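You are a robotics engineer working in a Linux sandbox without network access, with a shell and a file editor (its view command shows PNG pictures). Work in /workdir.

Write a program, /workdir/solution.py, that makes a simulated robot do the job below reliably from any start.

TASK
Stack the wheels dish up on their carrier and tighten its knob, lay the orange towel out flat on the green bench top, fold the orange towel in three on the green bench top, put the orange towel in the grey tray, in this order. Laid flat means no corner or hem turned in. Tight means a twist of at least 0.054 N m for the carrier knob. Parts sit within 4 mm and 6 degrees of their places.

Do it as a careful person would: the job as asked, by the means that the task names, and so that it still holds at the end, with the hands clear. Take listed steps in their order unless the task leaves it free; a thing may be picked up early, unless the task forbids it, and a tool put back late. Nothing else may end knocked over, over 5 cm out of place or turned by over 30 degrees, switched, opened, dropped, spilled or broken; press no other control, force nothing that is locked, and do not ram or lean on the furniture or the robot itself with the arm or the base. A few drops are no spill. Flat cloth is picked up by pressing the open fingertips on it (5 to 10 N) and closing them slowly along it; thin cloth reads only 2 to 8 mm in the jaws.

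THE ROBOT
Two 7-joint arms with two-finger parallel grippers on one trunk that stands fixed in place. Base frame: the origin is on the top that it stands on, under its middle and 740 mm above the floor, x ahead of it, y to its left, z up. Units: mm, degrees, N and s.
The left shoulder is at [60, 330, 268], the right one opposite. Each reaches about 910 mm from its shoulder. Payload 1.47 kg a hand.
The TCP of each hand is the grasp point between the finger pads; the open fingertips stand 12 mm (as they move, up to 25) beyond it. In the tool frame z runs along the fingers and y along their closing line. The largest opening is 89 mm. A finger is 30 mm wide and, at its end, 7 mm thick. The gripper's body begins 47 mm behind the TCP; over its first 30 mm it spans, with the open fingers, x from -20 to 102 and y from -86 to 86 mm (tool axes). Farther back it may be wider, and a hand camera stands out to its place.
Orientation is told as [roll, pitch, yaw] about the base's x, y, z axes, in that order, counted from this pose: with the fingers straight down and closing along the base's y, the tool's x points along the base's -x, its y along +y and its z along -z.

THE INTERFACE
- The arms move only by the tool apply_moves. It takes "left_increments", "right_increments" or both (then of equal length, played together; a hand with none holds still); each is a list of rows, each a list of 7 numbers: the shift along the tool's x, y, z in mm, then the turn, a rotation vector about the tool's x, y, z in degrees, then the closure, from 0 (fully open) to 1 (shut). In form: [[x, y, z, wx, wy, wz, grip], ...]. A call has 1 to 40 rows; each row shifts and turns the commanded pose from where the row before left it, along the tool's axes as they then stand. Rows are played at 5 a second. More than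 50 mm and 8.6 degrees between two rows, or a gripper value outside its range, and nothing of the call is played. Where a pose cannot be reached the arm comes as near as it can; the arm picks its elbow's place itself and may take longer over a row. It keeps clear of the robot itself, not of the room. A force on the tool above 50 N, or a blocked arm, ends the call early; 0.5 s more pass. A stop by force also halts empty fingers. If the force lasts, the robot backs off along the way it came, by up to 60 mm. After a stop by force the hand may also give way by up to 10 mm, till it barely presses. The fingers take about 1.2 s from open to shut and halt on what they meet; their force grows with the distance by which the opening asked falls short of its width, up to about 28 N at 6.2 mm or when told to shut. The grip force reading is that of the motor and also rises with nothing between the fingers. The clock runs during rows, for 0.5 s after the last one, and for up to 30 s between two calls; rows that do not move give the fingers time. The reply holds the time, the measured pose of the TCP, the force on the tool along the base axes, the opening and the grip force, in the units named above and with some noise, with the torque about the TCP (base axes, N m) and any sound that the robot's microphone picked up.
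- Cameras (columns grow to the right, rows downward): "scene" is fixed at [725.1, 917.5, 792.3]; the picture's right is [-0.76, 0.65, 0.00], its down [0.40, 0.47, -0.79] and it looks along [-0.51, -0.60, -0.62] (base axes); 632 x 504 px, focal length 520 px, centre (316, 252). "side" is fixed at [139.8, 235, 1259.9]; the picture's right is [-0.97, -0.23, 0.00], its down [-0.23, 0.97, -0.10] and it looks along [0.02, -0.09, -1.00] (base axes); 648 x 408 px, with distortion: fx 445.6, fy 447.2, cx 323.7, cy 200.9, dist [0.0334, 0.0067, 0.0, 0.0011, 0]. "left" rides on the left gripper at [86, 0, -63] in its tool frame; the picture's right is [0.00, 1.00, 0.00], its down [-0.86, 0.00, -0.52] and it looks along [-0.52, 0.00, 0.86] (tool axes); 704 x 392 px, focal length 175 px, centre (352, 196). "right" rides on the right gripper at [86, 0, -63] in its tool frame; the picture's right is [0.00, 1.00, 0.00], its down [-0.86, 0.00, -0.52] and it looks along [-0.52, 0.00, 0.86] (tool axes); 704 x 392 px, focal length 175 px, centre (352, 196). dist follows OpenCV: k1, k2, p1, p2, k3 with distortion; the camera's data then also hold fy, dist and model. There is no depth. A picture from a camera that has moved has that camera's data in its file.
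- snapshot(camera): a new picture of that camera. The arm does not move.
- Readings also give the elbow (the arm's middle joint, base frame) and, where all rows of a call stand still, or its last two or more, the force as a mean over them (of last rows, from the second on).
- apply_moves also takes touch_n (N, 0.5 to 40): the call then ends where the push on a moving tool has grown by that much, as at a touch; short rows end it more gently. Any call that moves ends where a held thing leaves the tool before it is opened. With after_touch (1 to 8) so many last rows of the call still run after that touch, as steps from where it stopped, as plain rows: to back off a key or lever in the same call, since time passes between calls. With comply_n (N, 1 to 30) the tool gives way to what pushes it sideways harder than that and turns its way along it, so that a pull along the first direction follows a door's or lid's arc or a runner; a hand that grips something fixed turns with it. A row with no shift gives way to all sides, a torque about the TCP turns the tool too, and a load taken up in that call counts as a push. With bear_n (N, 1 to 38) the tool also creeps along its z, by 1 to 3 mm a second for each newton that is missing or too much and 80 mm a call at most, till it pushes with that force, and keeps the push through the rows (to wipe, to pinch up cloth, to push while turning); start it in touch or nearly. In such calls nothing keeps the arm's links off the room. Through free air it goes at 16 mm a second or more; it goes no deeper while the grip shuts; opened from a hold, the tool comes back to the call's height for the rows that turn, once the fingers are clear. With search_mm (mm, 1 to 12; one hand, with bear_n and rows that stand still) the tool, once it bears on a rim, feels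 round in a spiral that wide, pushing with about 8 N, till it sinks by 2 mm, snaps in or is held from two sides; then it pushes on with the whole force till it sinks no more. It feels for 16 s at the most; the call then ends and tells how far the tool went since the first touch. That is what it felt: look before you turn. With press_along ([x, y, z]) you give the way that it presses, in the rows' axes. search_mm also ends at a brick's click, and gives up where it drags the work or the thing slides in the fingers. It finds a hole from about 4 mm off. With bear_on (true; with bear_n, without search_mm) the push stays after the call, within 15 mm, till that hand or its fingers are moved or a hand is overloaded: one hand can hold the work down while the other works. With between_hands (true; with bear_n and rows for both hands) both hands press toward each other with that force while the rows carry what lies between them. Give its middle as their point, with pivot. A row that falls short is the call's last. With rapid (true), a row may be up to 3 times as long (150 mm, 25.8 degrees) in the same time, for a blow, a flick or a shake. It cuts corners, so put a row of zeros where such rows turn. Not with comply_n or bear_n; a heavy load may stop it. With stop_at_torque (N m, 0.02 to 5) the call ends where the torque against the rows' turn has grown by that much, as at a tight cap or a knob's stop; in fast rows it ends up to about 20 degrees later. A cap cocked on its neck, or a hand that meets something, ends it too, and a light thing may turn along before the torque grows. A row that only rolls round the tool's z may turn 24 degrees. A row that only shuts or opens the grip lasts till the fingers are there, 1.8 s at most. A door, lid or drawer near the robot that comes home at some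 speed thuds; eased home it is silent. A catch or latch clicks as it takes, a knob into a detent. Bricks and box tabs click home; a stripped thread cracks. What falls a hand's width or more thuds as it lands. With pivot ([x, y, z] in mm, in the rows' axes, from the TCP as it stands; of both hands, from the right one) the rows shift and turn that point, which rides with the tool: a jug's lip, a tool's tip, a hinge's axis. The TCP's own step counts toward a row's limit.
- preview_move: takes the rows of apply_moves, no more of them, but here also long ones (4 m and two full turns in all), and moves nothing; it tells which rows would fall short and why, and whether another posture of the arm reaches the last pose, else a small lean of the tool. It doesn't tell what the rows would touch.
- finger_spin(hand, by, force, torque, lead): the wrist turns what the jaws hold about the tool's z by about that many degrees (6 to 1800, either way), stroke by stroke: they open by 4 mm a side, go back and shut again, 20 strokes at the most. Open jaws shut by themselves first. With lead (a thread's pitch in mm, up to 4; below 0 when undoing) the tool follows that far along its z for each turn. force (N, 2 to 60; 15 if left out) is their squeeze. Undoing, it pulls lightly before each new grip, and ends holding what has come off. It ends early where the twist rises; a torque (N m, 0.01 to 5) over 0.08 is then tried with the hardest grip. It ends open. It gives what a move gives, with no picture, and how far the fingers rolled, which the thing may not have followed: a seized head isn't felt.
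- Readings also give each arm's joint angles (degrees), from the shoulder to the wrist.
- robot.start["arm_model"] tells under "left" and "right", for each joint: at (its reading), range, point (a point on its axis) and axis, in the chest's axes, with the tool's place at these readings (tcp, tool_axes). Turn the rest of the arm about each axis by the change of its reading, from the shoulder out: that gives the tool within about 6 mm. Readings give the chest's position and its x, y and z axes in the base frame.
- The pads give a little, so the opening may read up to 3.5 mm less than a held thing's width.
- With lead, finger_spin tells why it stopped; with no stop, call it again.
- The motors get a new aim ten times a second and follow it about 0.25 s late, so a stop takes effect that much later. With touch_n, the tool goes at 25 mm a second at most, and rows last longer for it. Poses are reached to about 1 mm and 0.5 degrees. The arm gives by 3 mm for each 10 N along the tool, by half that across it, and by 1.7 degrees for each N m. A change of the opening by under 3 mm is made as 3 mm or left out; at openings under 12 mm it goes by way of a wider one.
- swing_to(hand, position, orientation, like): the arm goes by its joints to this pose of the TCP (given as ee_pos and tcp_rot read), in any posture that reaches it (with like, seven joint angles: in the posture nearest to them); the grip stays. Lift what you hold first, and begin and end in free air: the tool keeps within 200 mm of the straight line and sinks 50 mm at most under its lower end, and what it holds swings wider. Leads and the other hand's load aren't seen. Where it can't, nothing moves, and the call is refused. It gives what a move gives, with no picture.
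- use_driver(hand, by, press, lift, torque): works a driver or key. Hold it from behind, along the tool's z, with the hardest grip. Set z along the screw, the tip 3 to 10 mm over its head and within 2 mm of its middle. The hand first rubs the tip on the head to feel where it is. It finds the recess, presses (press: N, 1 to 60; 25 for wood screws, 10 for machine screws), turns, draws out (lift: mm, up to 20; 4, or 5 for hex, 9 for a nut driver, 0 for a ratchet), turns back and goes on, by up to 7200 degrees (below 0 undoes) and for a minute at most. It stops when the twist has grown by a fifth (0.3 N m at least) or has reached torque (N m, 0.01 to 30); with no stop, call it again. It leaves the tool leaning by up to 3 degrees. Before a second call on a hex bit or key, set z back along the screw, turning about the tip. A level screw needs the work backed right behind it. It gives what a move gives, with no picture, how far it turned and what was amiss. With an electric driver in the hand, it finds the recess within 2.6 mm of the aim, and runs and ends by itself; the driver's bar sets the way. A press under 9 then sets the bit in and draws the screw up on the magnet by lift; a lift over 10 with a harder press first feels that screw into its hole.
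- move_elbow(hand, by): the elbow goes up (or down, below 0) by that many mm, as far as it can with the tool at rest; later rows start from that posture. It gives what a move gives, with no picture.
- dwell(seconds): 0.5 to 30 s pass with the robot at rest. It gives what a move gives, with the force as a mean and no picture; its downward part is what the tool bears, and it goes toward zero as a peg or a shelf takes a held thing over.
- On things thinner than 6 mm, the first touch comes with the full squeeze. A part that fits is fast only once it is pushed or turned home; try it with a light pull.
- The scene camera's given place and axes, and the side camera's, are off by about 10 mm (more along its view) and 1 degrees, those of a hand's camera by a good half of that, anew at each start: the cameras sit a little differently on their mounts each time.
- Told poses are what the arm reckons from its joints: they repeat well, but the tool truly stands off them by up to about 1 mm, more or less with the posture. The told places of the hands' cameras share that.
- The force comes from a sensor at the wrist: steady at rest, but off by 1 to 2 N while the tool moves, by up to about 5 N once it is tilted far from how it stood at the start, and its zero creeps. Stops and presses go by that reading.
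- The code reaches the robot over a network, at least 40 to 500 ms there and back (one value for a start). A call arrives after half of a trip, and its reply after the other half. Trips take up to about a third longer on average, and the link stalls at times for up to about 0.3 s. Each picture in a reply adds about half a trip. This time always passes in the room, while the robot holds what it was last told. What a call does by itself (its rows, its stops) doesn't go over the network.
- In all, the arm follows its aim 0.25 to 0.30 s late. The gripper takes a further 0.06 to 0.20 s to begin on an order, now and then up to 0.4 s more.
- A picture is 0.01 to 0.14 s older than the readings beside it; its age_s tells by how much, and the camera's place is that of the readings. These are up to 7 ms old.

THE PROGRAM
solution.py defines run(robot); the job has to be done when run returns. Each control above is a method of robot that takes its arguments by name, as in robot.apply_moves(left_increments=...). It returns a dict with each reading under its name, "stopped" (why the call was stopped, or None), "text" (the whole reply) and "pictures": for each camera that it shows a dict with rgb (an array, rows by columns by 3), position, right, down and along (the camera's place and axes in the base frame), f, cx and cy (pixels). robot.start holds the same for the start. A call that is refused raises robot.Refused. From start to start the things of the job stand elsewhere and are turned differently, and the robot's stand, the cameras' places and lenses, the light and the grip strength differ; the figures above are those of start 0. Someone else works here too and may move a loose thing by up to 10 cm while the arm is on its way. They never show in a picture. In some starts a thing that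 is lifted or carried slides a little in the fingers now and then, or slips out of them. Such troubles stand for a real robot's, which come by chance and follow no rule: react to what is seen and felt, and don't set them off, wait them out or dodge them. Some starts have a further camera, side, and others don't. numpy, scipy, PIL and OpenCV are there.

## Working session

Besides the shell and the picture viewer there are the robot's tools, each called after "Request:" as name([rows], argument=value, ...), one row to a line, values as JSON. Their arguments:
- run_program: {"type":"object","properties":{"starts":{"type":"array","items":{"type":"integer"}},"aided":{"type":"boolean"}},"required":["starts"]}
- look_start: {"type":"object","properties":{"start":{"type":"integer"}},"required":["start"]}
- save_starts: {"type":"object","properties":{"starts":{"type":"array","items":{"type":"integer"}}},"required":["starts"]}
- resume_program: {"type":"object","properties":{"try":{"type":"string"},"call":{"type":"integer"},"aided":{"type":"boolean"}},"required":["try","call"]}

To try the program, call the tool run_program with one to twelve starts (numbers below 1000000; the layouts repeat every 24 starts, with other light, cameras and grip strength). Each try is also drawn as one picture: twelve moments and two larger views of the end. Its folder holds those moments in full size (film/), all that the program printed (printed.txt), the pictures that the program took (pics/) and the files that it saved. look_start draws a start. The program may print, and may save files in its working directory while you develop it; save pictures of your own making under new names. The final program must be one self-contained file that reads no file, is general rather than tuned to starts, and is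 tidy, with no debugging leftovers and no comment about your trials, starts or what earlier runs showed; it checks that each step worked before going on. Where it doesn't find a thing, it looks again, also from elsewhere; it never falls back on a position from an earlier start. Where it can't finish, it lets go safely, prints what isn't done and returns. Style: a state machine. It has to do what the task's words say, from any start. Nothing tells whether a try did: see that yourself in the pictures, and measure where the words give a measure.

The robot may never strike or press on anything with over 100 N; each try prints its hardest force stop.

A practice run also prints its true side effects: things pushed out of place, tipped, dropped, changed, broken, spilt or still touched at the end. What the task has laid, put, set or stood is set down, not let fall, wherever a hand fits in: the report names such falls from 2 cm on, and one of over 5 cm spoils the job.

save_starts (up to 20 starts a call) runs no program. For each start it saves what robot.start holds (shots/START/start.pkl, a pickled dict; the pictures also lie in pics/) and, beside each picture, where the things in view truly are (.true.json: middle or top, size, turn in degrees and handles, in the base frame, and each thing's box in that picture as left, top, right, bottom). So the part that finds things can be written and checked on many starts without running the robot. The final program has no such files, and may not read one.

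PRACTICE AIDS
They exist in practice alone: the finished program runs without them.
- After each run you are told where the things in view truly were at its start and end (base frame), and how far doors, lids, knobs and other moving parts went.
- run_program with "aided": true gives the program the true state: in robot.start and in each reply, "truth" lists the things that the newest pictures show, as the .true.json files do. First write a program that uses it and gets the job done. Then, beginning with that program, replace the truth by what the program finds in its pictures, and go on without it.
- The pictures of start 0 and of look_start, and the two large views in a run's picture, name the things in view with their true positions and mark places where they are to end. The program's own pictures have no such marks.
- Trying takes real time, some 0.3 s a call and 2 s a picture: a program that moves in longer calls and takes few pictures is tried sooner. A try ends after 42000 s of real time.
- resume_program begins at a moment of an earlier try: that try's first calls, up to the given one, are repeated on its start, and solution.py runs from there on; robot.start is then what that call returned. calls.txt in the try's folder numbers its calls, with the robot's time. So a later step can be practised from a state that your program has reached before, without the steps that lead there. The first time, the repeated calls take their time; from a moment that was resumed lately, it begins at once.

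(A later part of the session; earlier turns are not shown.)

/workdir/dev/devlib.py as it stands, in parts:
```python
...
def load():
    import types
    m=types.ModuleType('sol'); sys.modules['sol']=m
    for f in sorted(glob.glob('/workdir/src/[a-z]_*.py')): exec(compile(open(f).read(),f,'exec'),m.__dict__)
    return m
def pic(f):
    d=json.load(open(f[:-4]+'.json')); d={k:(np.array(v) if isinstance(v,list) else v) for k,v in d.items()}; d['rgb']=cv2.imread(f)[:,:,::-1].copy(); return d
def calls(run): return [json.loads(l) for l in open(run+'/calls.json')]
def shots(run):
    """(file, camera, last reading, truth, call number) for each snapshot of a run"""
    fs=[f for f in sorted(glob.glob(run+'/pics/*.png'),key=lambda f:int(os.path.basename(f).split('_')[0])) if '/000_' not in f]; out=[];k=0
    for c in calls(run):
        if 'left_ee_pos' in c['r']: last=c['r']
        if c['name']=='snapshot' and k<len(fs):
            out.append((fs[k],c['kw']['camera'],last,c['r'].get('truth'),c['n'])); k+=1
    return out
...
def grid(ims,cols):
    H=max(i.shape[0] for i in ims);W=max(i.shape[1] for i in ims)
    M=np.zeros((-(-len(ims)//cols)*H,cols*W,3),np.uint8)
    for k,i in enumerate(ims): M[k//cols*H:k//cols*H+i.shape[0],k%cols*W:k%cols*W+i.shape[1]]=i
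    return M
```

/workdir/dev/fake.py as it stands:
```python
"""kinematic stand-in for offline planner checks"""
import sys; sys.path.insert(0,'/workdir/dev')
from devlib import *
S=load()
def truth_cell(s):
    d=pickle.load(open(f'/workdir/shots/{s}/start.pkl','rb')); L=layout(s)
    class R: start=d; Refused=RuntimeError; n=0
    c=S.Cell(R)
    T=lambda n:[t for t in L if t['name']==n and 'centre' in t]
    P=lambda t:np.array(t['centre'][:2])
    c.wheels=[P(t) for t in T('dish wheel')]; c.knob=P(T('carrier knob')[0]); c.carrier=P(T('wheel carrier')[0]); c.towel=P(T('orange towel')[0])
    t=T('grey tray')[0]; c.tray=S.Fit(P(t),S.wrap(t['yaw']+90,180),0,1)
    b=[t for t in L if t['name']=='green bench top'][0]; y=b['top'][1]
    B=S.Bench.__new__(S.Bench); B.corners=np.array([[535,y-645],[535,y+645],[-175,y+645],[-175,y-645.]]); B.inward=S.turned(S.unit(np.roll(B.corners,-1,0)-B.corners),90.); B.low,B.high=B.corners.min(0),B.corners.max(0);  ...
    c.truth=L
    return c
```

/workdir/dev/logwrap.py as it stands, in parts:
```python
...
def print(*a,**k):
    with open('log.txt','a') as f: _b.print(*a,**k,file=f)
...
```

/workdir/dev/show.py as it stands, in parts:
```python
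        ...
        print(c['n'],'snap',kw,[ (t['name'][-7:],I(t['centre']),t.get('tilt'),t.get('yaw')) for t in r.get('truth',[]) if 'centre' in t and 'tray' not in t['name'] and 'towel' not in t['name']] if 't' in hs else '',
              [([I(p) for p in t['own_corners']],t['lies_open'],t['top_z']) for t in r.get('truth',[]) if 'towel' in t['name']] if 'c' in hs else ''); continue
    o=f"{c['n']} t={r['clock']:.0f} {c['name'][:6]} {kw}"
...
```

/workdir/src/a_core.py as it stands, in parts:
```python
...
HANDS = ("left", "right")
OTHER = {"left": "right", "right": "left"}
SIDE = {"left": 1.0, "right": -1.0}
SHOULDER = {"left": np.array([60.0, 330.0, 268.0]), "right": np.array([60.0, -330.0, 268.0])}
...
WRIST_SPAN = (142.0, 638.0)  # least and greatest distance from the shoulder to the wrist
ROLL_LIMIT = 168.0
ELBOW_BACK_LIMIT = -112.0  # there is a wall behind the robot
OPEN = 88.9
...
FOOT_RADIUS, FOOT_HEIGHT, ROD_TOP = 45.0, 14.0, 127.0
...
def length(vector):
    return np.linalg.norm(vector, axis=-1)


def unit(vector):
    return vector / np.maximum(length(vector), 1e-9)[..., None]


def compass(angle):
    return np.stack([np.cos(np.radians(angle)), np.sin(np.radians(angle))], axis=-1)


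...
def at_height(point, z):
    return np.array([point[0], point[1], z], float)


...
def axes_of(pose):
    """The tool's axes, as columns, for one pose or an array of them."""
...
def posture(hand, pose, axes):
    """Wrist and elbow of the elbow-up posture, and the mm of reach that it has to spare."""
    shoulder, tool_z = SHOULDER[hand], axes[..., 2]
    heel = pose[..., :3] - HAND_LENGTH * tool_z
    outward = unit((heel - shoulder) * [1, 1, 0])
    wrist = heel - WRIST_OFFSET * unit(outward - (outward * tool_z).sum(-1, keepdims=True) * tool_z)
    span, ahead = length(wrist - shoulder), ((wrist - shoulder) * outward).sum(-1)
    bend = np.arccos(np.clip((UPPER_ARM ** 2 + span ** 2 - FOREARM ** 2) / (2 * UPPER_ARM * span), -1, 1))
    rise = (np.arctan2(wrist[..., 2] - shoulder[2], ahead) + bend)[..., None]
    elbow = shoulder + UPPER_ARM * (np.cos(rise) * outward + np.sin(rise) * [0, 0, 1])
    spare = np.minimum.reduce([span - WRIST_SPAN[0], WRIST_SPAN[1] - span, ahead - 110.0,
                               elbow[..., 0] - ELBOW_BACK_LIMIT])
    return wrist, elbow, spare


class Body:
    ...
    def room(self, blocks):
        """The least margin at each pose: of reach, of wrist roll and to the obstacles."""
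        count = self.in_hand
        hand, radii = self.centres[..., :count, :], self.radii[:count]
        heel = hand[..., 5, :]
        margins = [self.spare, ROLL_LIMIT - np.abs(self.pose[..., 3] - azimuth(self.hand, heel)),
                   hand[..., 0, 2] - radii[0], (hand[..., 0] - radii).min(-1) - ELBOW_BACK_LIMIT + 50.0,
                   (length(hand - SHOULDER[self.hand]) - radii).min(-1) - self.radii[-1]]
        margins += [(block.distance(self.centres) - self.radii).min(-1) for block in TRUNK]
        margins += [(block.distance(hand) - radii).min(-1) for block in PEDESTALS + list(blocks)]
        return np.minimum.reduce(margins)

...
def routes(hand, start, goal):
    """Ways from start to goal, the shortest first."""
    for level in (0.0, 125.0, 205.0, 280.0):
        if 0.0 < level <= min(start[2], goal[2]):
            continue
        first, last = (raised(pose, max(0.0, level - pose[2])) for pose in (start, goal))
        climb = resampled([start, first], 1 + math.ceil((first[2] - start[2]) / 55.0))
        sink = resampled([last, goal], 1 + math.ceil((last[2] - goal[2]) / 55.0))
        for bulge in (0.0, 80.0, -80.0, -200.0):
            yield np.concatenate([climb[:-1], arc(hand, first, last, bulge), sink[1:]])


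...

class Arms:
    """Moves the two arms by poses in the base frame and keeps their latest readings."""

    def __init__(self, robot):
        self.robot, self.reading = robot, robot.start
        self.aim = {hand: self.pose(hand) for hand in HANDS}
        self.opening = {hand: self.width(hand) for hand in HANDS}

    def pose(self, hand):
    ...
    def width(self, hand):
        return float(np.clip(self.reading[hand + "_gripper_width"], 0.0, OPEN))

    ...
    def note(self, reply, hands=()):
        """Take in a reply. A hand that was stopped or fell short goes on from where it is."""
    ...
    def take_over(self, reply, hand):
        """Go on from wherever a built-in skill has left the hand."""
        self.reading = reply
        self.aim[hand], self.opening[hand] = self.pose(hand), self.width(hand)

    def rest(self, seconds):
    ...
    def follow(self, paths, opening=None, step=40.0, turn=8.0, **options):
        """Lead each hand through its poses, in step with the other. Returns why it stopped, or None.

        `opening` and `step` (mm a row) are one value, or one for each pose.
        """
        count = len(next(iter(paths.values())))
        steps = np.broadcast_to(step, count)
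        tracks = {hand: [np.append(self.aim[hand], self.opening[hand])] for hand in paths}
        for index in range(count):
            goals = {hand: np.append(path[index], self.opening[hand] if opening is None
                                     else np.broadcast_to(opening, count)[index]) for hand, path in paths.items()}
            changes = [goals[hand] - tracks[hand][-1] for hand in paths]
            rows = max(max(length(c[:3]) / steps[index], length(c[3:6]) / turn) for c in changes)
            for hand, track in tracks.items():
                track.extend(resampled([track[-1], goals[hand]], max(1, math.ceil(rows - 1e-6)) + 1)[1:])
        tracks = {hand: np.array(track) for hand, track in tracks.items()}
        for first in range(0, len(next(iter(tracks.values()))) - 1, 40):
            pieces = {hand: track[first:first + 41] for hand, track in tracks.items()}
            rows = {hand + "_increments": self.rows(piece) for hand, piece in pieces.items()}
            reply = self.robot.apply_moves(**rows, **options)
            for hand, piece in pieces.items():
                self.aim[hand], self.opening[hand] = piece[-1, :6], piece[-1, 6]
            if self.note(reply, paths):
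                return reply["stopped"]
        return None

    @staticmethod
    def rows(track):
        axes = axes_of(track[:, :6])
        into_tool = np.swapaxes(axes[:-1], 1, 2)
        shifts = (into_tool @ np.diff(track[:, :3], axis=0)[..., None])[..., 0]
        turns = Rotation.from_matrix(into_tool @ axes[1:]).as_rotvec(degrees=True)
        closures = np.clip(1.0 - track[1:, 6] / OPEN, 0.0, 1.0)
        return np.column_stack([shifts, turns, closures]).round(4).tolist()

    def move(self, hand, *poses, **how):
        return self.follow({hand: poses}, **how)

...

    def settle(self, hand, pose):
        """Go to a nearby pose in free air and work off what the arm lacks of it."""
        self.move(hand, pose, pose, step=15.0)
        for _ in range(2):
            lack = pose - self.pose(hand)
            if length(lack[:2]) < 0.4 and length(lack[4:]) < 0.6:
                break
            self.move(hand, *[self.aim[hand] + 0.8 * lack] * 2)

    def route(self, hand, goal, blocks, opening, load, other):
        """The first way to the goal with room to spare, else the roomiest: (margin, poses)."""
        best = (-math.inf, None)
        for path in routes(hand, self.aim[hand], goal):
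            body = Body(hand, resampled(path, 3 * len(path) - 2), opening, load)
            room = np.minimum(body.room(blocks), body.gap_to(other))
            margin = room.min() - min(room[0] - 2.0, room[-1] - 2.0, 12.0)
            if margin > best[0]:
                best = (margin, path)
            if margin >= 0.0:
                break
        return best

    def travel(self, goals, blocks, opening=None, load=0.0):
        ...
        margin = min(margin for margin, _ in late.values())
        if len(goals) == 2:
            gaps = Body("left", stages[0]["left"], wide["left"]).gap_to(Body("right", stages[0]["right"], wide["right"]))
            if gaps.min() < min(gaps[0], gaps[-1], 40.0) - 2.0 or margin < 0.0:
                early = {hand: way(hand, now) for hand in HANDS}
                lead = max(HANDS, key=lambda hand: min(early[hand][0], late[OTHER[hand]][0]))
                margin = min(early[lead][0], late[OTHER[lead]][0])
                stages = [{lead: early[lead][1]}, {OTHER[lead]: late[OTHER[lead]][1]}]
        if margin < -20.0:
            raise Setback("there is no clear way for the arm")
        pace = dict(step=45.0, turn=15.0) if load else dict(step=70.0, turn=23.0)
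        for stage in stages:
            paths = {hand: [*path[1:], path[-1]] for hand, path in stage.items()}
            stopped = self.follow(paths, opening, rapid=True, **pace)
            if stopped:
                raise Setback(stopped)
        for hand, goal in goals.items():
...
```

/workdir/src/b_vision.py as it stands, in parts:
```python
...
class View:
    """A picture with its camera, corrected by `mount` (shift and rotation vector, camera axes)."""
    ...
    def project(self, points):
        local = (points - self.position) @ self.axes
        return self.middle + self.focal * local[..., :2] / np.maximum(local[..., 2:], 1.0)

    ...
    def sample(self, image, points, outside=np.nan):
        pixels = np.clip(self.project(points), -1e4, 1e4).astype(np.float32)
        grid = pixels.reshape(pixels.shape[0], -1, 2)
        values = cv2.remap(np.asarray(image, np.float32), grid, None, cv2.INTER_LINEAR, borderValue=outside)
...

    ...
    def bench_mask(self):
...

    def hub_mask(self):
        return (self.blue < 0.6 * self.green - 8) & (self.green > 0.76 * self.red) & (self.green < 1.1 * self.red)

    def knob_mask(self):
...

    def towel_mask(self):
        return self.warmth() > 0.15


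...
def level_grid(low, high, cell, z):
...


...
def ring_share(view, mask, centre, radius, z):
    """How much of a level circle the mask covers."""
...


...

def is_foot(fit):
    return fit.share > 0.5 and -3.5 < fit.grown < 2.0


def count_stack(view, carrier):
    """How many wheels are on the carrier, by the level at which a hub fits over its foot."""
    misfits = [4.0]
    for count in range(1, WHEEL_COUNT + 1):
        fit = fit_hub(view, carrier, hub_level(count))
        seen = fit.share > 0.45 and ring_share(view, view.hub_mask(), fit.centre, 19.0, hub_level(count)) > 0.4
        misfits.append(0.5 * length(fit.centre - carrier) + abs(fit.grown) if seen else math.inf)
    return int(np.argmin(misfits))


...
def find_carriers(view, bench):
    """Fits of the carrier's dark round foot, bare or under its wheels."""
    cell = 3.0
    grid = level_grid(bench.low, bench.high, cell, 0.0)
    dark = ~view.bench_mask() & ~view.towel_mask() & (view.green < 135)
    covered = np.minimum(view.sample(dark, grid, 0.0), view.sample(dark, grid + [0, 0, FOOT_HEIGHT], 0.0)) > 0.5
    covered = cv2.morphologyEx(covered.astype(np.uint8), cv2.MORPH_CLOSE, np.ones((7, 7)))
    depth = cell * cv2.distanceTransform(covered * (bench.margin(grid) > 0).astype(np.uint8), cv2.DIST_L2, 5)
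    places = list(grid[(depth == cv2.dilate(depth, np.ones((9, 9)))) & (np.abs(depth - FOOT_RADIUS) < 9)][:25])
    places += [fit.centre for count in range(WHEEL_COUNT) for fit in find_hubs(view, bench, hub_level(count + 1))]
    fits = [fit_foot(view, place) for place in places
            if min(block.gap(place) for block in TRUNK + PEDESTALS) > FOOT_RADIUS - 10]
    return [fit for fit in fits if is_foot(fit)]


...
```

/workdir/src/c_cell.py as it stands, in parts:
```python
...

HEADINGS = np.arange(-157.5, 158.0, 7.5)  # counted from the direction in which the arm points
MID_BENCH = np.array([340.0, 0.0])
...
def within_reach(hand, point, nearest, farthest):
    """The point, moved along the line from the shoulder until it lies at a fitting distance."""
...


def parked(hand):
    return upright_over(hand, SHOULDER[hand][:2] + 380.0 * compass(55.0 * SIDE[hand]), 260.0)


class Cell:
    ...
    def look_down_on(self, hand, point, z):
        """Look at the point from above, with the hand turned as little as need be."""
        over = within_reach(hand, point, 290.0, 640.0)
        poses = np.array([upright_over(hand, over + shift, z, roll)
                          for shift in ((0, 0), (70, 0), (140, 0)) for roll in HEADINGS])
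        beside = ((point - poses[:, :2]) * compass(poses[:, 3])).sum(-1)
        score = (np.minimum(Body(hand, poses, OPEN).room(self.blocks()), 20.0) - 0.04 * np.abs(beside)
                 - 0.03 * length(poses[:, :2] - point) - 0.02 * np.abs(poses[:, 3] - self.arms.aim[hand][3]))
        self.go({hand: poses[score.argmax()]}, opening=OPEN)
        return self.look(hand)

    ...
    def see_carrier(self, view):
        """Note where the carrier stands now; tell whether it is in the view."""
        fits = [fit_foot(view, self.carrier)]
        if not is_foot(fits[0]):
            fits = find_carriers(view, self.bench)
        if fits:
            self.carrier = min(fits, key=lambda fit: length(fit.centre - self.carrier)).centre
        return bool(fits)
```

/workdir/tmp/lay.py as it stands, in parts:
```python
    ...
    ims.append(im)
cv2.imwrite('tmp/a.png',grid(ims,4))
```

```bash
cd /workdir && python3 dev/show.py 005_start12 25 42 lrt | cut -c1-300; grep DEV runs/005_start12/log.txt | sed -n 1,14p | cut -c1-120;  python3 dev/show.py 005_start8 25 41 lrt | cut -c1-300; python3 dev/show.py 005_start16 81 88 lrt | cut -c1-300; python3 - <<'EOF'
import sys; sys.path.insert(0,'dev')
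from devlib import *
ims=[]
for run,ns in(('12',(26,27,28,29,30,31,32,33,34,35)),('8',(26,30,33,52,55,65,68)),('19',(50,53,82,85)),('10',(30,33))):
    for s in shots('runs/005_start'+run):
        if s[4] in ns:
            im=cv2.imread(s[0])[60:330,222:482]; cv2.putText(im,run+' '+str(s[4]),(4,14),0,.5,(255,255,255)); ims.append(im)
cv2.imwrite('tmp/a.png',grid(ims,6))
EOF
```

```text
25 t=43 apply_ left=6 rapid=True |l [484.2 6.5 72.2] [-0 -22 61] w88.8 F[0.7 -0.2 -0.2] Tz0.03 g0  
26 snap camera=left [('carrier', '[103 -188 64]', 0, 147.0), ('h wheel', '[487 12 13]', 0, 143.0), ('h wheel', '[351 277 13]', 0, 60.0), ('h wheel', '[467 113 13]', 0, 1.0), ('h wheel', '[203 97 13]', 0, -126.0), ('er knob', '[321 -97 9]', 0, -14.0)] 
27 t=45 apply_ left=3 |l [483.3 4.6 53.6] [-0 -22 61] w88.8 F[0.3 0.2 0.1] Tz0.01 g0  
28 t=46 apply_ left=2 |l [483.3 4.6 53.8] [-0 -22 61] w88.8 F[0.3 0.0 0.1] Tz0.02 g0  
29 t=47 apply_ left=2 |l [484.0 4.4 53.7] [-0 -22 61] w88.8 F[0.3 0.1 0.2] Tz0.02 g0  
30 t=49 apply_ left=5 touch_n=4.0 |l [483.6 4.7 29.8] [-0 -22 61] w88.8 F[0.2 0.1 0.0] Tz0.02 g0  
31 t=51 apply_ left=1 |l [483.3 4.2 30.2] [0 -22 61] w56.0 F[-0.4 0.2 0.3] Tz0.0 g22  
32 snap camera=left [('carrier', '[103 -188 64]', 0, 147.0), ('h wheel', '[487 12 13]', 0, 143.0), ('h wheel', '[351 277 13]', 0, 60.0), ('h wheel', '[467 113 13]', 0, 1.0), ('h wheel', '[203 97 13]', 0, -126.0), ('er knob', '[321 -97 9]', 0, -14.0)] 
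33 t=53 apply_ left=3 |l [482.8 4.4 79.5] [0 -22 61] w56.0 F[0.1 -0.1 -0.5] Tz0.02 g22  
34 t=56 apply_ left=12 rapid=True |l [448.2 112.1 180.3] [-0 -22 9] w56.0 F[-0.1 -0.2 -0.5] Tz0.02 g22  
35 snap camera=left [('carrier', '[103 -188 64]', 0, 147.0), ('h wheel', '[456 114 164]', 0, 91.0), ('h wheel', '[351 277 13]', 0, 60.0), ('h wheel', '[467 113 13]', 0, 1.0), ('h wheel', '[203 97 13]', 0, -126.0), ('er knob', '[321 -97 9]', 0, -14.0)] 
36 t=58 apply_ left=3 |l [448.3 111.3 161.4] [-0 -22 9] w56.0 F[0.0 0.0 -0.3] Tz0.01 g22  
37 t=59 apply_ left=2 |l [449.8 111.9 161.8] [-0 -22 9] w56.0 F[0.1 0.0 -0.2] Tz0.01 g23  
38 t=61 apply_ left=2 |l [450.4 110.5 161.5] [0 -22 9] w56.0 F[0.3 0.0 -0.3] Tz0.01 g22  
39 t=63 apply_ left=10 touch_n=4.0 |l [449.5 110.5 133.1] [0 -22 9] w56.0 F[-0.1 -0.1 -0.8] Tz0.01 g23  
40 t=68 apply_ left=17 touch_n=8.0 |l [450.2 111.3 56.0] [0 -22 9] w56.0 F[0.3 -0.5 0.6] Tz0.04 g23 stopped in row 17 (left hand): the force on the tool changed by as muc 
41 t=69 apply_ left=11 touch_n=3.0 |l [450.0 111.3 56.0] [0 -22 9] w55.6 F[-0.3 -0.2 0.6] Tz0.03 g23 stopped in row 3 (left hand): the force on the tool changed by as much 
42 t=72 apply_ left=13 |l [450.4 110.5 180.9] [0 -22 9] w55.6 F[0.1 -0.3 -0.4] Tz0.01 g22  
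DEV SURVEY 0 0.0 0 None
DEV CHECK_CARRIER 22 36.9 0 [462.61896824 113.42790471]
DEV PICK_PART 24 40.4 0 [456.5223738  112.85773922]
DEV BRING_OVER_ROD 33 53.1 0 [456.5223738  112.85773922]
DEV slid 1.067855904296394 [355.49492754 269.70289855  40.73879199  10.90328875]
DEV THREAD_WHEEL 38 60.6 0 [457.46681025 112.43118583]
DEV SET_ASIDE 42 72.4 0 [457.46681025 112.43118583]
DEV PICK_PART 46 81.9 0 [457.46681025 112.43118583]
DEV BRING_OVER_ROD 53 91.0 0 [457.46681025 112.43118583]
DEV slid 0.3520191094180518 [355.43314501 268.89014438  42.05091016  12.07403145]
DEV THREAD_WHEEL 58 98.0 0 [458.08035394 111.65448242]
DEV SET_ASIDE 62 109.9 0 [458.08035394 111.65448242]
DEV PICK_PART 66 119.3 0 [458.08035394 111.65448242]
DEV BRING_OVER_ROD 75 131.0 0 [458.08035394 111.65448242]
25 t=46 apply_ left=4 rapid=True |l [392.9 403.8 71.4] [0 -22 52] w88.9 F[0.3 0.7 0.2] Tz-0.02 g0  
26 snap camera=left [('carrier', '[385 269 64]', 0, 102.0), ('h wheel', '[173 243 13]', 0, -146.0), ('h wheel', '[397 411 13]', 0, -78.0), ('h wheel', '[203 357 13]', 0, 71.0), ('h wheel', '[274 103 13]', 0, -97.0), ('er knob', '[153 171 9]', 0, -180.0)] 
27 t=48 apply_ left=3 |l [393.6 406.2 53.0] [0 -22 52] w88.9 F[0.1 0.8 0.2] Tz-0.03 g0  
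28 t=50 apply_ left=5 touch_n=4.0 |l [393.5 406.4 28.3] [0 -22 52] w88.9 F[0.0 0.7 -0.1] Tz-0.03 g0  
29 t=52 apply_ left=1 |l [393.7 406.0 28.5] [0 -22 52] w55.4 F[0.5 0.8 0.4] Tz-0.02 g28  
30 snap camera=left [('carrier', '[385 269 64]', 0, 102.0), ('h wheel', '[173 243 13]', 0, -146.0), ('h wheel', '[397 411 13]', 0, -78.0), ('h wheel', '[203 357 13]', 0, 71.0), ('h wheel', '[274 103 13]', 0, -97.0), ('er knob', '[153 171 9]', 0, -180.0)] 
31 t=54 apply_ left=3 |l [393.1 406.1 78.6] [0 -22 52] w55.4 F[0.4 0.6 -0.1] Tz-0.02 g27  
32 t=57 apply_ left=11 rapid=True |l [381.0 261.5 179.8] [0 -22 52] w55.4 F[0.0 0.6 0.1] Tz-0.03 g27  
33 snap camera=left [('carrier', '[385 269 64]', 0, 102.0), ('h wheel', '[173 243 13]', 0, -146.0), ('h wheel', '[386 268 165]', 0, -78.0), ('h wheel', '[203 357 13]', 0, 71.0), ('h wheel', '[274 103 13]', 0, -97.0), ('er knob', '[153 171 9]', 0, -180.0)] 
34 t=58 apply_ left=3 |l [380.1 260.8 160.4] [0 -22 52] w55.4 F[0.4 0.5 -0.4] Tz-0.01 g28  
35 t=60 apply_ left=2 |l [380.3 260.5 161.6] [0 -22 52] w55.4 F[0.1 0.6 0.0] Tz-0.03 g27  
36 t=61 apply_ left=2 |l [381.2 260.7 162.4] [-0 -22 52] w55.4 F[0.3 0.7 -0.2] Tz-0.02 g27  
37 t=64 apply_ left=11 touch_n=4.0 |l [381.5 261.5 135.1] [-0 -22 52] w55.4 F[0.1 0.8 0.1] Tz0.0 g28 stopped in row 11 (left hand): the force on the tool changed by as muc 
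38 t=68 apply_ left=5 bear_n=8.0 search_mm=5.0 |l [381.4 264.0 123.1] [-0 -22 52] w55.4 F[-1.8 -1.1 0.8] Tz0.0 g27 stopped in row 5 (left hand): it sank and bears again, or is held from the left tool went since the first touch: [-0.8, 2.1, -12.2]
39 t=69 apply_ left=15 touch_n=8.0 |l [381.5 263.3 123.0] [-0 -22 52] w55.4 F[-2.3 -0.5 1.4] Tz-0.01 g28 stopped in row 3 (left hand): the force on the tool changed by as much 
40 t=70 apply_ left=40 touch_n=3.0 |l [381.4 263.2 123.0] [-0 -22 52] w55.4 F[-1.8 -0.1 0.9] Tz0.0 g27 stopped in row 2 (left hand): the force on the tool changed by as much 
41 t=72 apply_ left=6 |l [381.5 263.8 181.7] [-0 -22 52] w55.4 F[0.4 0.4 -0.3] Tz0.0 g26  
81 t=144 apply_ left=3 |l [240.6 277.1 81.1] [-0 -22 -135] w56.4 F[0.4 0.1 -0.8] Tz-0.02 g27  
82 t=147 apply_ left=11 rapid=True |l [279.1 123.3 181.1] [-0 -22 -135] w56.0 F[0.3 0.0 -0.1] Tz-0.01 g26  
83 snap camera=left [('carrier', '[274 118 64]', 0, 174.0), ('h wheel', '[273 118 27]', 0, 117.0), ('h wheel', '[111 148 13]', 0, 115.0), ('h wheel', '[392 238 13]', 0, 170.0), ('h wheel', '[274 118 164]', 0, 25.0), ('er knob', '[305 295 9]', 0, -177.0)] 
84 t=149 apply_ left=3 |l [279.4 123.9 162.2] [-0 -22 -135] w56.0 F[0.4 -0.2 -0.4] Tz-0.02 g27  
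85 t=152 apply_ left=10 touch_n=4.0 |l [280.1 123.9 132.9] [-0 -22 -135] w56.0 F[0.5 0.0 -0.4] Tz-0.03 g26  
86 t=154 apply_ left=12 touch_n=8.0 |l [279.7 123.3 124.0] [-0 -22 -135] w56.0 F[0.2 0.1 -0.6] Tz-0.03 g27 stopped in row 4 (left hand): the force on the tool changed by as much 
87 t=156 apply_ left=39 touch_n=3.0 |l [279.5 124.0 117.7] [-0 -22 -135] w56.0 F[0.4 -0.1 -0.5] Tz-0.03 g27 stopped in row 6 (left hand): the force on the tool changed by as much 
88 t=158 apply_ left=7 |l [280.1 124.6 182.0] [-0 -22 -135] w56.0 F[0.6 0.0 -0.2] Tz-0.03 g27  
```

View /workdir/tmp/a.png

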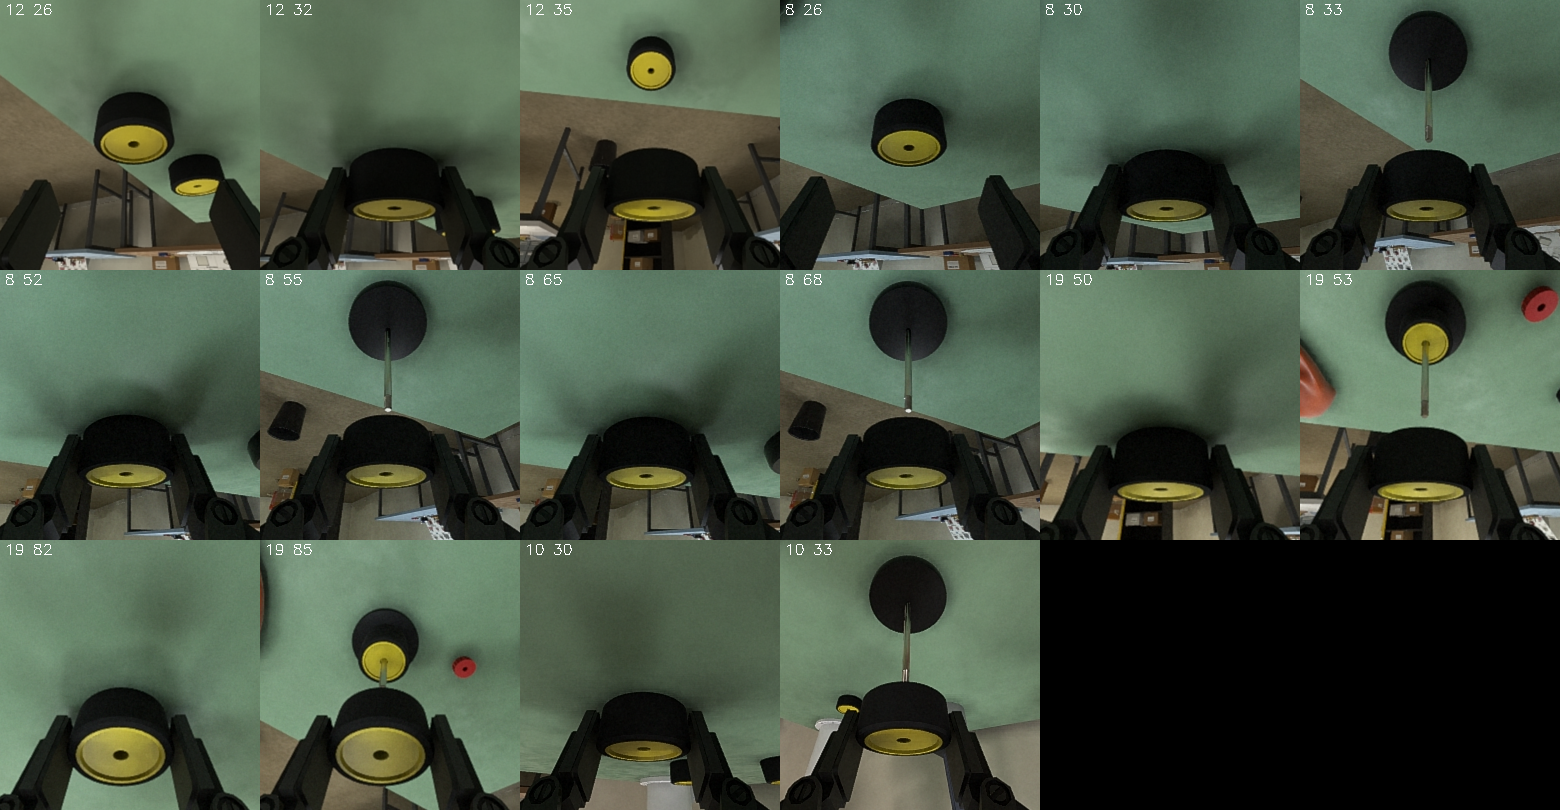

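```bash
cd /workdir && cat > tmp/ik.py <<'EOF'
import sys; sys.path.insert(0,'dev')
from devlib import *
from scipy.spatial.transform import Rotation as Rot
M=pickle.load(open('shots/0/start.pkl','rb'))['arm_model']
def rod(a,t):
    K=np.array([[0,-a[2],a[1]],[a[2],0,-a[0]],[-a[1],a[0],0]]); return np.eye(3)+np.sin(t)*K+(1-np.cos(t))*K@K
def fk(h,q):
    m=M[h]; R=np.eye(3); t=np.array([0,0,268.1]); P=[];A=[]
    for p,a,d in zip(np.array(m['point']),np.array(m['axis']),np.radians(q-np.array(m['at']))):
        P.append(R@p+t); A.append(R@a); Q=rod(a/np.linalg.norm(a),d); t=t+R@(p-Q@p); R=R@Q
    return np.array(P),np.array(A),R@m['tcp']+t,R@np.array(m['tool_axes']).T
data=[]
for run in sorted(glob.glob('runs/005*')):
    last=None; seen=set()
    for c in calls(run):
        r=c['r']
        if 'left_ee_pos' not in r: continue
        if c['name']=='apply_moves' and not r['stopped'] and 'out of reach' not in r['text']:
            for h in('left','right'):
                rows=c['kw'].get(h+'_increments')
                if rows and np.abs(np.array(r[h+'_joint angles'])-last[h+'_joint angles']).max()>15:
                    key=(h,tuple(np.round(np.array(r[h+'_ee_pos']+last[h+'_ee_pos'])/40)))
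                    if key not in seen: seen.add(key); data.append((h,np.array(last[h+'_joint angles']),np.array(rows),np.array(r[h+'_joint angles']),np.array(r[h+'_elbow']),run[-7:],c['n']))
        last=r
print(len(data))
def sim(h,q,rows,W=np.ones(7),k=0,q0=None,sub=2):
    q=q.copy(); _,_,p,R=fk(h,q)
    for row in rows:
        p0,R0=p,R
        for i in range(1,sub+1):
            p=p0+R0@row[:3]*i/sub; R=R0@Rot.from_rotvec(np.radians(row[3:6])*i/sub).as_matrix()
            for it in range(2):
                P,A,t,T=fk(h,q); J=np.vstack([np.cross(A,t-P).T,A.T]); e=np.concatenate([p-t,Rot.from_matrix(R@T.T).as_rotvec()])
                Jp=W[:,None]*np.linalg.pinv(J*W); q+=np.degrees(Jp@e)
                if k and it==0: q+=k*(np.eye(7)-Jp@J)@(q0-q)
    return q
if __name__=='__main__':
    E=[]
    for h,q,rows,q1,el,run,n in data[::4]:
        qs=sim(h,q,rows); e=fk(h,qs)[0][3]; E.append([*(e-el),*(qs-q1)[[0,2]]])
        if len(E)<14: print(run,n,h,len(rows),q[:3],q1[:3],qs[:3],el,e-el)
    E=np.array(E); print(np.percentile(np.abs(E),[50,90,99,100],axis=0))
EOF
time python3 tmp/ik.py
```

```text
568
_start0 1 left 11 [-86.  -15.2   0.2] [-36.1 -30.2  11.4] [-36.5 -30.3  11.4] [-17.  261.  547.1] [ 0.2 -0.7 -0. ]
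_start0 7 left 15 [-22.4 -31.9  43.8] [-65.8 -18.6   9.6] [-66.8 -19.   10.5] [ 50.  286.2 562. ] [ 0.5 -2.7 -0. ]
_start0 15 left 21 [-65.8 -18.6   9.5] [-38.  -12.7  36.6] [-39.  -13.2  37.2] [ 60.8 291.  563.3] [-1.2 -2.1 -0.4]
_start0 23 left 4 [-36.   -5.9  36.8] [-23.2 -38.   33. ] [-23.4 -37.9  33.2] [-62.9 246.  526. ] [ 0.7 -0.1  0.1]
_start0 42 left 7 [-32.8 -20.9  64.3] [ -7.5 -42.5  36.1] [ -8.2 -42.5  36.8] [-101.1  277.   513.1] [ 0.4 -1.9 -0.6]
_start0 54 left 8 [-38.  -37.3  42.1] [-45.5 -17.3  56.8] [-45.9 -17.6  57.3] [ 50.1 257.  555.9] [-1.5 -2.1 -0. ]
_start0 84 left 8 [-30.2 -41.7  38.8] [-62.8 -29.4  15.1] [-63.  -29.3  15.5] [ 27.1 235.  548. ] [ 0.1 -0.   0.3]
_start0 110 left 13 [-52.   -9.3  27.1] [-29.1 -39.   39.9] [-27.  -38.7  38.3] [-57.  226.  520.9] [-2.7  6.5  1.7]
_start1 1 left 11 [44.2  2.6  3.7] [ -2.5 -30.9 -14.6] [ -0.8 -31.1 -15.9] [-47.8 338.9 545.2] [-0.5  3.9 -0.1]
_start1 7 left 15 [ 12.8 -22.5  17.7] [-28.  -20.1 -24.1] [-28.1 -20.2 -23.9] [  0.9 323.1 560. ] [-0.4 -0.9 -0.4]
_start1 15 left 14 [-28.  -20.1 -24.1] [ 16.  -29.5  13.9] [ 16.  -29.7  13.7] [-39.1 344.9 548. ] [-1.3  1.  -0.1]
_start1 23 left 4 [ 34.7 -22.9  -2.6] [33.5 -5.8 -4.7] [33.6 -5.9 -4.9] [ 80.9 320.9 565. ] [-0.2  0.6 -0.1]
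_start1 30 right 8 [ -7.1 -33.6  33.8] [-21.6 -36.   -1.6] [-21.5 -36.1  -1.7] [ -60.9 -284.   535.8] [-0.9  0.4 -0.1]
[[ 0.9  0.9  0.3  0.5  0.5]
 [ 2.6  3.2  1.2  2.   2. ]
 [19.3 15.4 11.2  3.9  4.4]
 [73.2 71.7 25.1 51.9 62.1]]
real	0m3.928s
user	0m3.957s
sys	0m0.100s
```

```bash
cd /workdir && cat > tmp/tw.py <<'EOF'
import sys; sys.path.insert(0,'dev')
from devlib import *
S=load(); ims=[]
for run in sorted(glob.glob('runs/005*')):
    best=None
    for f,cam,last,tr,n in shots(run):
        t=[x for x in tr if x['name']=='orange towel']
        if not t: continue
        v=S.View(pic(f)) if (n<22 or abs(last[cam+'_ee_pos'][2]-230)<3) else None
        if v is None: continue
        t=t[0]; px=v.project(np.array(t['corners']+t['own_corners'])); 
        if px[:,1].min()<3 or px[:,1].max()>245: continue
        d=np.linalg.norm(v.position-t['centre'])+np.linalg.norm(v.position[:2]-t['centre'][:2])
        if best is None or d<best[0]: best=(d,v,t)
    _,v,t=best; c=np.array(t['centre'][:2])
    g=S.level_grid(c-190,c+190,1.0,3.0); im=np.dstack([v.sample(v.picture['rgb'][...,k],g,0) for k in (2,1,0)]).astype(np.uint8)
    for k,p in enumerate(t['own_corners']): cv2.circle(im,tuple((np.array(p[:2])-c+190).astype(int).tolist()),4,(255,255,255) if p[2]<4 else (255,0,0),1)
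    im=np.ascontiguousarray(im.transpose(1,0,2)[::-1,::-1]); cv2.putText(im,run[-7:],(4,14),0,.5,(255,255,255)); ims.append(im)
cv2.imwrite('tmp/a.png',grid(ims,4))
for run,n in(('19',85),('8',55),('8',68),('19',53)):
    f=[s for s in shots('runs/005_start'+run) if s[4]==n][0][0]; im=pic(f)['rgb']; print(run,n,[im[r,c].tolist() for r,c in((265,330),(265,372),(262,345),(272,335))])
EOF
python3 tmp/tw.py
```

```text
19 85 [[143, 136, 81], [112, 103, 49], [144, 137, 65], [127, 120, 76]]
8 55 [[108, 105, 60], [137, 134, 69], [66, 61, 29], [133, 130, 58]]
8 68 [[99, 94, 53], [124, 121, 65], [114, 110, 66], [152, 149, 68]]
19 53 [[8, 11, 9], [7, 11, 7], [10, 14, 9], [91, 86, 46]]
```

View /workdir/tmp/a.png

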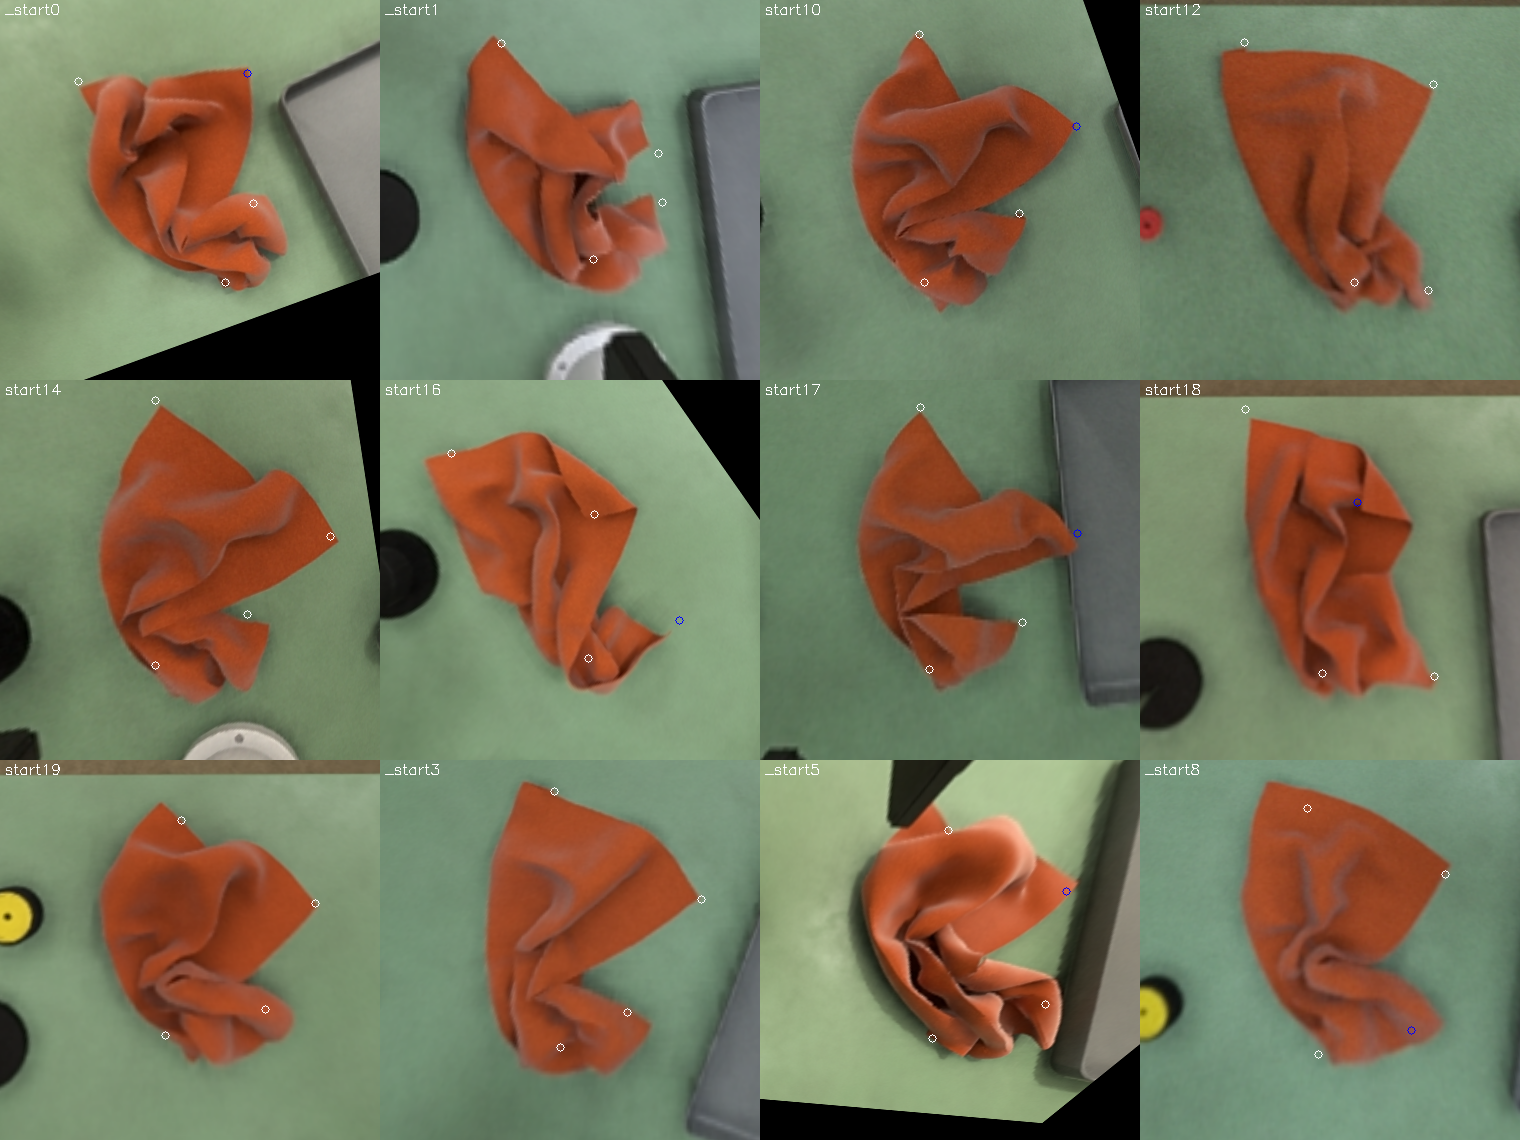

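```bash
cd /workdir && cat > dev/ed.py <<'EOF'
def sub(path,*pairs):
    p='/workdir/src/'+path; s=open(p).read()
    for a,b in zip(pairs[::2],pairs[1::2]):
        if isinstance(a,tuple):
            i=s.index(a[0]); j=s.index(a[1],i+1) if a[1] else len(s); s=s[:i]+b+s[j:]
        else:
            assert s.count(a)==1,(s.count(a),a); s=s.replace(a,b)
    open(p,'w').write(s)
EOF
python3 - <<'EOF'
import sys; sys.path.insert(0,'dev')
from ed import sub
sub('a_core.py',
"ROLL_LIMIT = 168.0\nELBOW_BACK_LIMIT = -112.0  # there is a wall behind the robot","ROLL_LIMIT = 165.0\nELBOW_BACK_LIMIT = -100.0  # there is a wall behind the robot",
"elbow[..., 0] - ELBOW_BACK_LIMIT])","elbow[..., 0] - ELBOW_BACK_LIMIT - 5.0])",
"ELBOW_BACK_LIMIT + 50.0,\n                   (length(hand - SHOULDER[self.hand]) - radii).min(-1) - self.radii[-1]]","ELBOW_BACK_LIMIT + 50.0,\n                   (length(hand - SHOULDER[self.hand]) - radii).min(-1) - 90.0,\n                   (length(hand - SHOULDER[OTHER[self.hand]] - [0, 0, 30]) - radii).min(-1) - 105.0]",
"class Arms:",'''class Linkage:
    """Foresees how an arm's joints follow the tool, each step with the least change of angles."""

    def __init__(self, model, chest):
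        self.rest, self.axes = np.array(model["at"]), unit(np.array(model["axis"]))
        self.points = np.array(model["point"]) + chest
        self.tcp, self.tool_axes = np.array(model["tcp"]) + chest, np.array(model["tool_axes"]).T

    def frames(self, angles):
        """A point on each joint's axis, these axes, the TCP and the tool's axes."""
        turn, shift, points, axes = np.eye(3), np.zeros(3), [], []
        joints = Rotation.from_rotvec(self.axes * (angles - self.rest)[:, None], degrees=True).as_matrix()
        for point, axis, joint in zip(self.points, self.axes, joints):
            points.append(turn @ point + shift)
            axes.append(turn @ axis)
            turn, shift = turn @ joint, shift + turn @ (point - joint @ point)
        return np.array(points), np.array(axes), turn @ self.tcp + shift, turn @ self.tool_axes

    def clear_steps(self, angles, poses):
        """How many steps the arm can take along the poses before its elbow nears the wall."""
        angles = np.array(angles, float)
        limit = min(ELBOW_BACK_LIMIT, self.frames(angles)[0][3, 0] - 3.0)
        for index, (pose, goal) in enumerate(zip(poses[1:], axes_of(poses[1:]))):
            for part in (0.34, 0.5, 1.0):
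                points, axes, tcp, tool_axes = self.frames(angles)
                lack = np.concatenate([pose[:3] - tcp, Rotation.from_matrix(goal @ tool_axes.T).as_rotvec()])
                rates = np.vstack([np.cross(axes, tcp - points).T, axes.T])
                angles += part * np.degrees(np.linalg.pinv(rates) @ lack).clip(-30.0, 30.0)
            if self.frames(angles)[0][3, 0] < limit:
                return index
        return len(poses) - 1


class Arms:''',
"        self.aim = {hand: self.pose(hand) for hand in HANDS}\n","""        self.linkage = {hand: Linkage(robot.start["arm_model"][hand], robot.start["chest position"]) for hand in HANDS}
        self.aim = {hand: self.pose(hand) for hand in HANDS}
""",
("        tracks = {hand: np.array(track) for hand, track in tracks.items()}","    @staticmethod"),'''        return self.play({hand: np.array(track) for hand, track in tracks.items()}, options)

    def play(self, tracks, options):
        """Send the tracks in calls of up to 40 rows, raising an elbow where it would swing back too far."""
        first, last, lifted = 0, len(next(iter(tracks.values()))) - 1, set()
        while first < last:
            clear = {hand: self.linkage[hand].clear_steps(self.reading[hand + "_joint angles"], track[first:first + 41, :6])
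                     for hand, track in tracks.items()}
            cramped = min(clear, key=clear.get)
            if clear[cramped] == 0:
                if (cramped, first) in lifted:
                    return f"the {cramped} elbow has no room"
                lifted.add((cramped, first))
                self.take_over(self.robot.move_elbow(hand=cramped, by=250), cramped)
                tracks[cramped][first, :6] = self.aim[cramped]
                continue
            pieces = {hand: track[first:first + clear[cramped] + 1] for hand, track in tracks.items()}
            rows = {hand + "_increments": self.rows(piece) for hand, piece in pieces.items()}
            reply = self.robot.apply_moves(**rows, **options)
            for hand, piece in pieces.items():
                self.aim[hand], self.opening[hand] = piece[-1, :6].copy(), piece[-1, 6]
            if self.note(reply, tracks):
                return reply["stopped"]
            first += clear[cramped]
        return None

''',
'''        self.aim[hand], self.opening[hand] = self.pose(hand), self.width(hand)
''','''        self.aim[hand] = self.pose(hand)
''',
("    def settle(","    def route("),'''    def settle(self, hand, pose):
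        """Go to a nearby pose in free air and work off what the arm lacks of it."""
        self.move(hand, pose, step=15.0)
        lack = pose - self.pose(hand)
        if length(lack[:2]) > 1.5 or length(lack[4:]) > 1.0:
            self.move(hand, self.aim[hand] + 0.7 * lack)

''',
"if margin < -20.0:","if margin < -9.0:",
"for bulge in (0.0, 80.0, -80.0, -200.0):","for bulge in (0.0, 80.0, 160.0, -80.0):")
sub('b_vision.py',
"(self.blue < 0.6 * self.green - 8) & (self.green > 0.76 * self.red)","(self.blue < 0.72 * self.green - 8) & (self.green > 0.83 * self.red)",
("def is_foot(","def count_stack"),'''def is_foot(view, fit):
    dark = ring_share(view, view.dark_mask() | view.hub_mask() | view.knob_mask(), fit.centre, FOOT_RADIUS - 5.0, 7.0)
    return fit.share > 0.45 and -3.5 < fit.grown < 1.5 and dark > 0.94


''',
"    def towel_mask(self):","""    def dark_mask(self):
        return ~self.bench_mask() & ~self.towel_mask() & (self.green < 135)

    def towel_mask(self):""",
"    dark = ~view.bench_mask() & ~view.towel_mask() & (view.green < 135)\n","    dark = view.dark_mask()\n",
"return [fit for fit in fits if is_foot(fit)]","return [fit for fit in fits if is_foot(view, fit)]")
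sub('c_cell.py',"if not is_foot(fits[0]):","if not is_foot(view, fits[0]):",
"HEADINGS = np.arange(-157.5, 158.0, 7.5)","HEADINGS = np.arange(-150.0, 151.0, 7.5)",
"380.0 * compass(55.0 * SIDE[hand]), 260.0)","430.0 * compass(46.0 * SIDE[hand]), 240.0)",
"over = within_reach(hand, point, 290.0, 640.0)","over = within_reach(hand, point, 310.0, 640.0)")
EOF
cat > tmp/v4.py <<'EOF'
import sys,time; sys.path.insert(0,'dev')
from fake import *
# false/true detections over all pictures of a run set
tot=Counter=__import__('collections').Counter()
for run in sorted(glob.glob(f'runs/{sys.argv[1]}*')):
    s=int(run.split('start')[1])%24; B=truth_cell(s).bench
    for f,cam,last,tr,n in shots(run)[:26]:
        z=last[cam+'_ee_pos'][2]
        if z<100: continue
        v=S.View(pic(f)); T=lambda nm:[np.array(t['centre']) for t in tr if t['name']==nm and 'centre' in t]
        for nm,finder,zz in(('wheel carrier',S.find_carriers,64),('dish wheel',S.find_hubs,13),('carrier knob',S.find_knobs,9)):
            F=finder(v,B); ts=[t for t in T(nm) if abs(t[2]-zz)<3]
            for x in F:
                if min([S.length(x.centre-t[:2]) for t in T(nm)]+[999])>45: print('FALSE',nm,f[5:],x); tot['false']+=1; break
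            for t in ts:
                px=v.project(S.at_height(t,10))
                if 30<px[1]<215 and 40<px[0]<664 and S.length(t[:2]-v.position[:2])<260:
                    ok=any(S.length(x.centre-t[:2])<25 for x in F); tot[nm,ok]+=1
                    if not ok: print('MISS',nm,f[5:],px,z)
print(tot)
EOF
python3 tmp/v4.py 005 | cut -c1-200 | tail -40
```

```text
MISS wheel carrier 005_start0/pics/002_left.png [442.4 142.2] 319.9
MISS wheel carrier 005_start0/pics/020_left.png [381.9 205.6] 250.4
FALSE wheel carrier 005_start1/pics/035_left.png Fit(centre=array([ 196.8, -796.6]), angle=np.float64(3.568683319917679e-11), grown=np.float64(0.6588773888895904), share=np.float64(0.5))
FALSE wheel carrier 005_start10/pics/022_left.png Fit(centre=array([ 348.3, -385.6]), angle=np.float64(2.6456904547869968e-11), grown=np.float64(0.010909422469627807), share=np.float64(0.5555555555555
FALSE wheel carrier 005_start10/pics/024_left.png Fit(centre=array([-130.9,  183.8]), angle=np.float64(1.06970598151639e-10), grown=np.float64(0.935555573048402), share=np.float64(0.45555555555555555)
FALSE wheel carrier 005_start12/pics/017_right.png Fit(centre=array([-120.2,   19.8]), angle=np.float64(4.8636778880410726e-11), grown=np.float64(1.455006524754441), share=np.float64(0.455555555555555
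FALSE wheel carrier 005_start14/pics/010_right.png Fit(centre=array([ -89.2, -482.3]), angle=np.float64(-1.5587590928797323e-12), grown=np.float64(-0.4784716696987392), share=np.float64(0.533333333333
MISS wheel carrier 005_start14/pics/012_right.png [163.4  42.5] 165.2
MISS wheel carrier 005_start16/pics/022_right.png [320.4 187.2] 251.6
MISS wheel carrier 005_start18/pics/002_left.png [411.3 186.4] 320.1
MISS wheel carrier 005_start18/pics/012_right.png [427.9  54.5] 165.0
MISS wheel carrier 005_start18/pics/058_left.png [318.9 196.9] 319.8
FALSE dish wheel 005_start18/pics/059_right.png Fit(centre=array([463.6, 436.4]), angle=np.float64(4.6533894595304457e-11), grown=np.float64(2.2574525151642932), share=np.float64(1.0))
MISS wheel carrier 005_start18/pics/067_right.png [432.7  38.1] 163.8
MISS dish wheel 005_start18/pics/067_right.png [475.3 202.1] 163.8
MISS dish wheel 005_start18/pics/072_right.png [237.6 212.3] 163.8
MISS wheel carrier 005_start19/pics/006_left.png [378.2 179. ] 320.9
MISS wheel carrier 005_start19/pics/012_right.png [324.7  34. ] 165.6
MISS wheel carrier 005_start3/pics/010_right.png [235.9 147.6] 250.3
FALSE wheel carrier 005_start3/pics/022_left.png Fit(centre=array([ 443.5, -288.9]), angle=np.float64(9.391114004095862e-11), grown=np.float64(0.5351033480272976), share=np.float64(0.5111111111111111)
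FALSE wheel carrier 005_start8/pics/025_left.png Fit(centre=array([-104.9,  521.2]), angle=np.float64(-6.322466387406808e-11), grown=np.float64(0.07974642706119989), share=np.float64(0.488888888888888
MISS wheel carrier 005_start8/pics/030_left.png [283.8  43. ] 203.9
FALSE wheel carrier 005_start8/pics/041_left.png Fit(centre=array([525.9, 533.7]), angle=np.float64(-1.0771618352391551e-11), grown=np.float64(-1.5101203219893178), share=np.float64(0.5444444444444444
Counter({('dish wheel', True): 323, ('wheel carrier', True): 110, ('carrier knob', True): 62, ('wheel carrier', False): 12, 'false': 9, ('dish wheel', False): 2})
```

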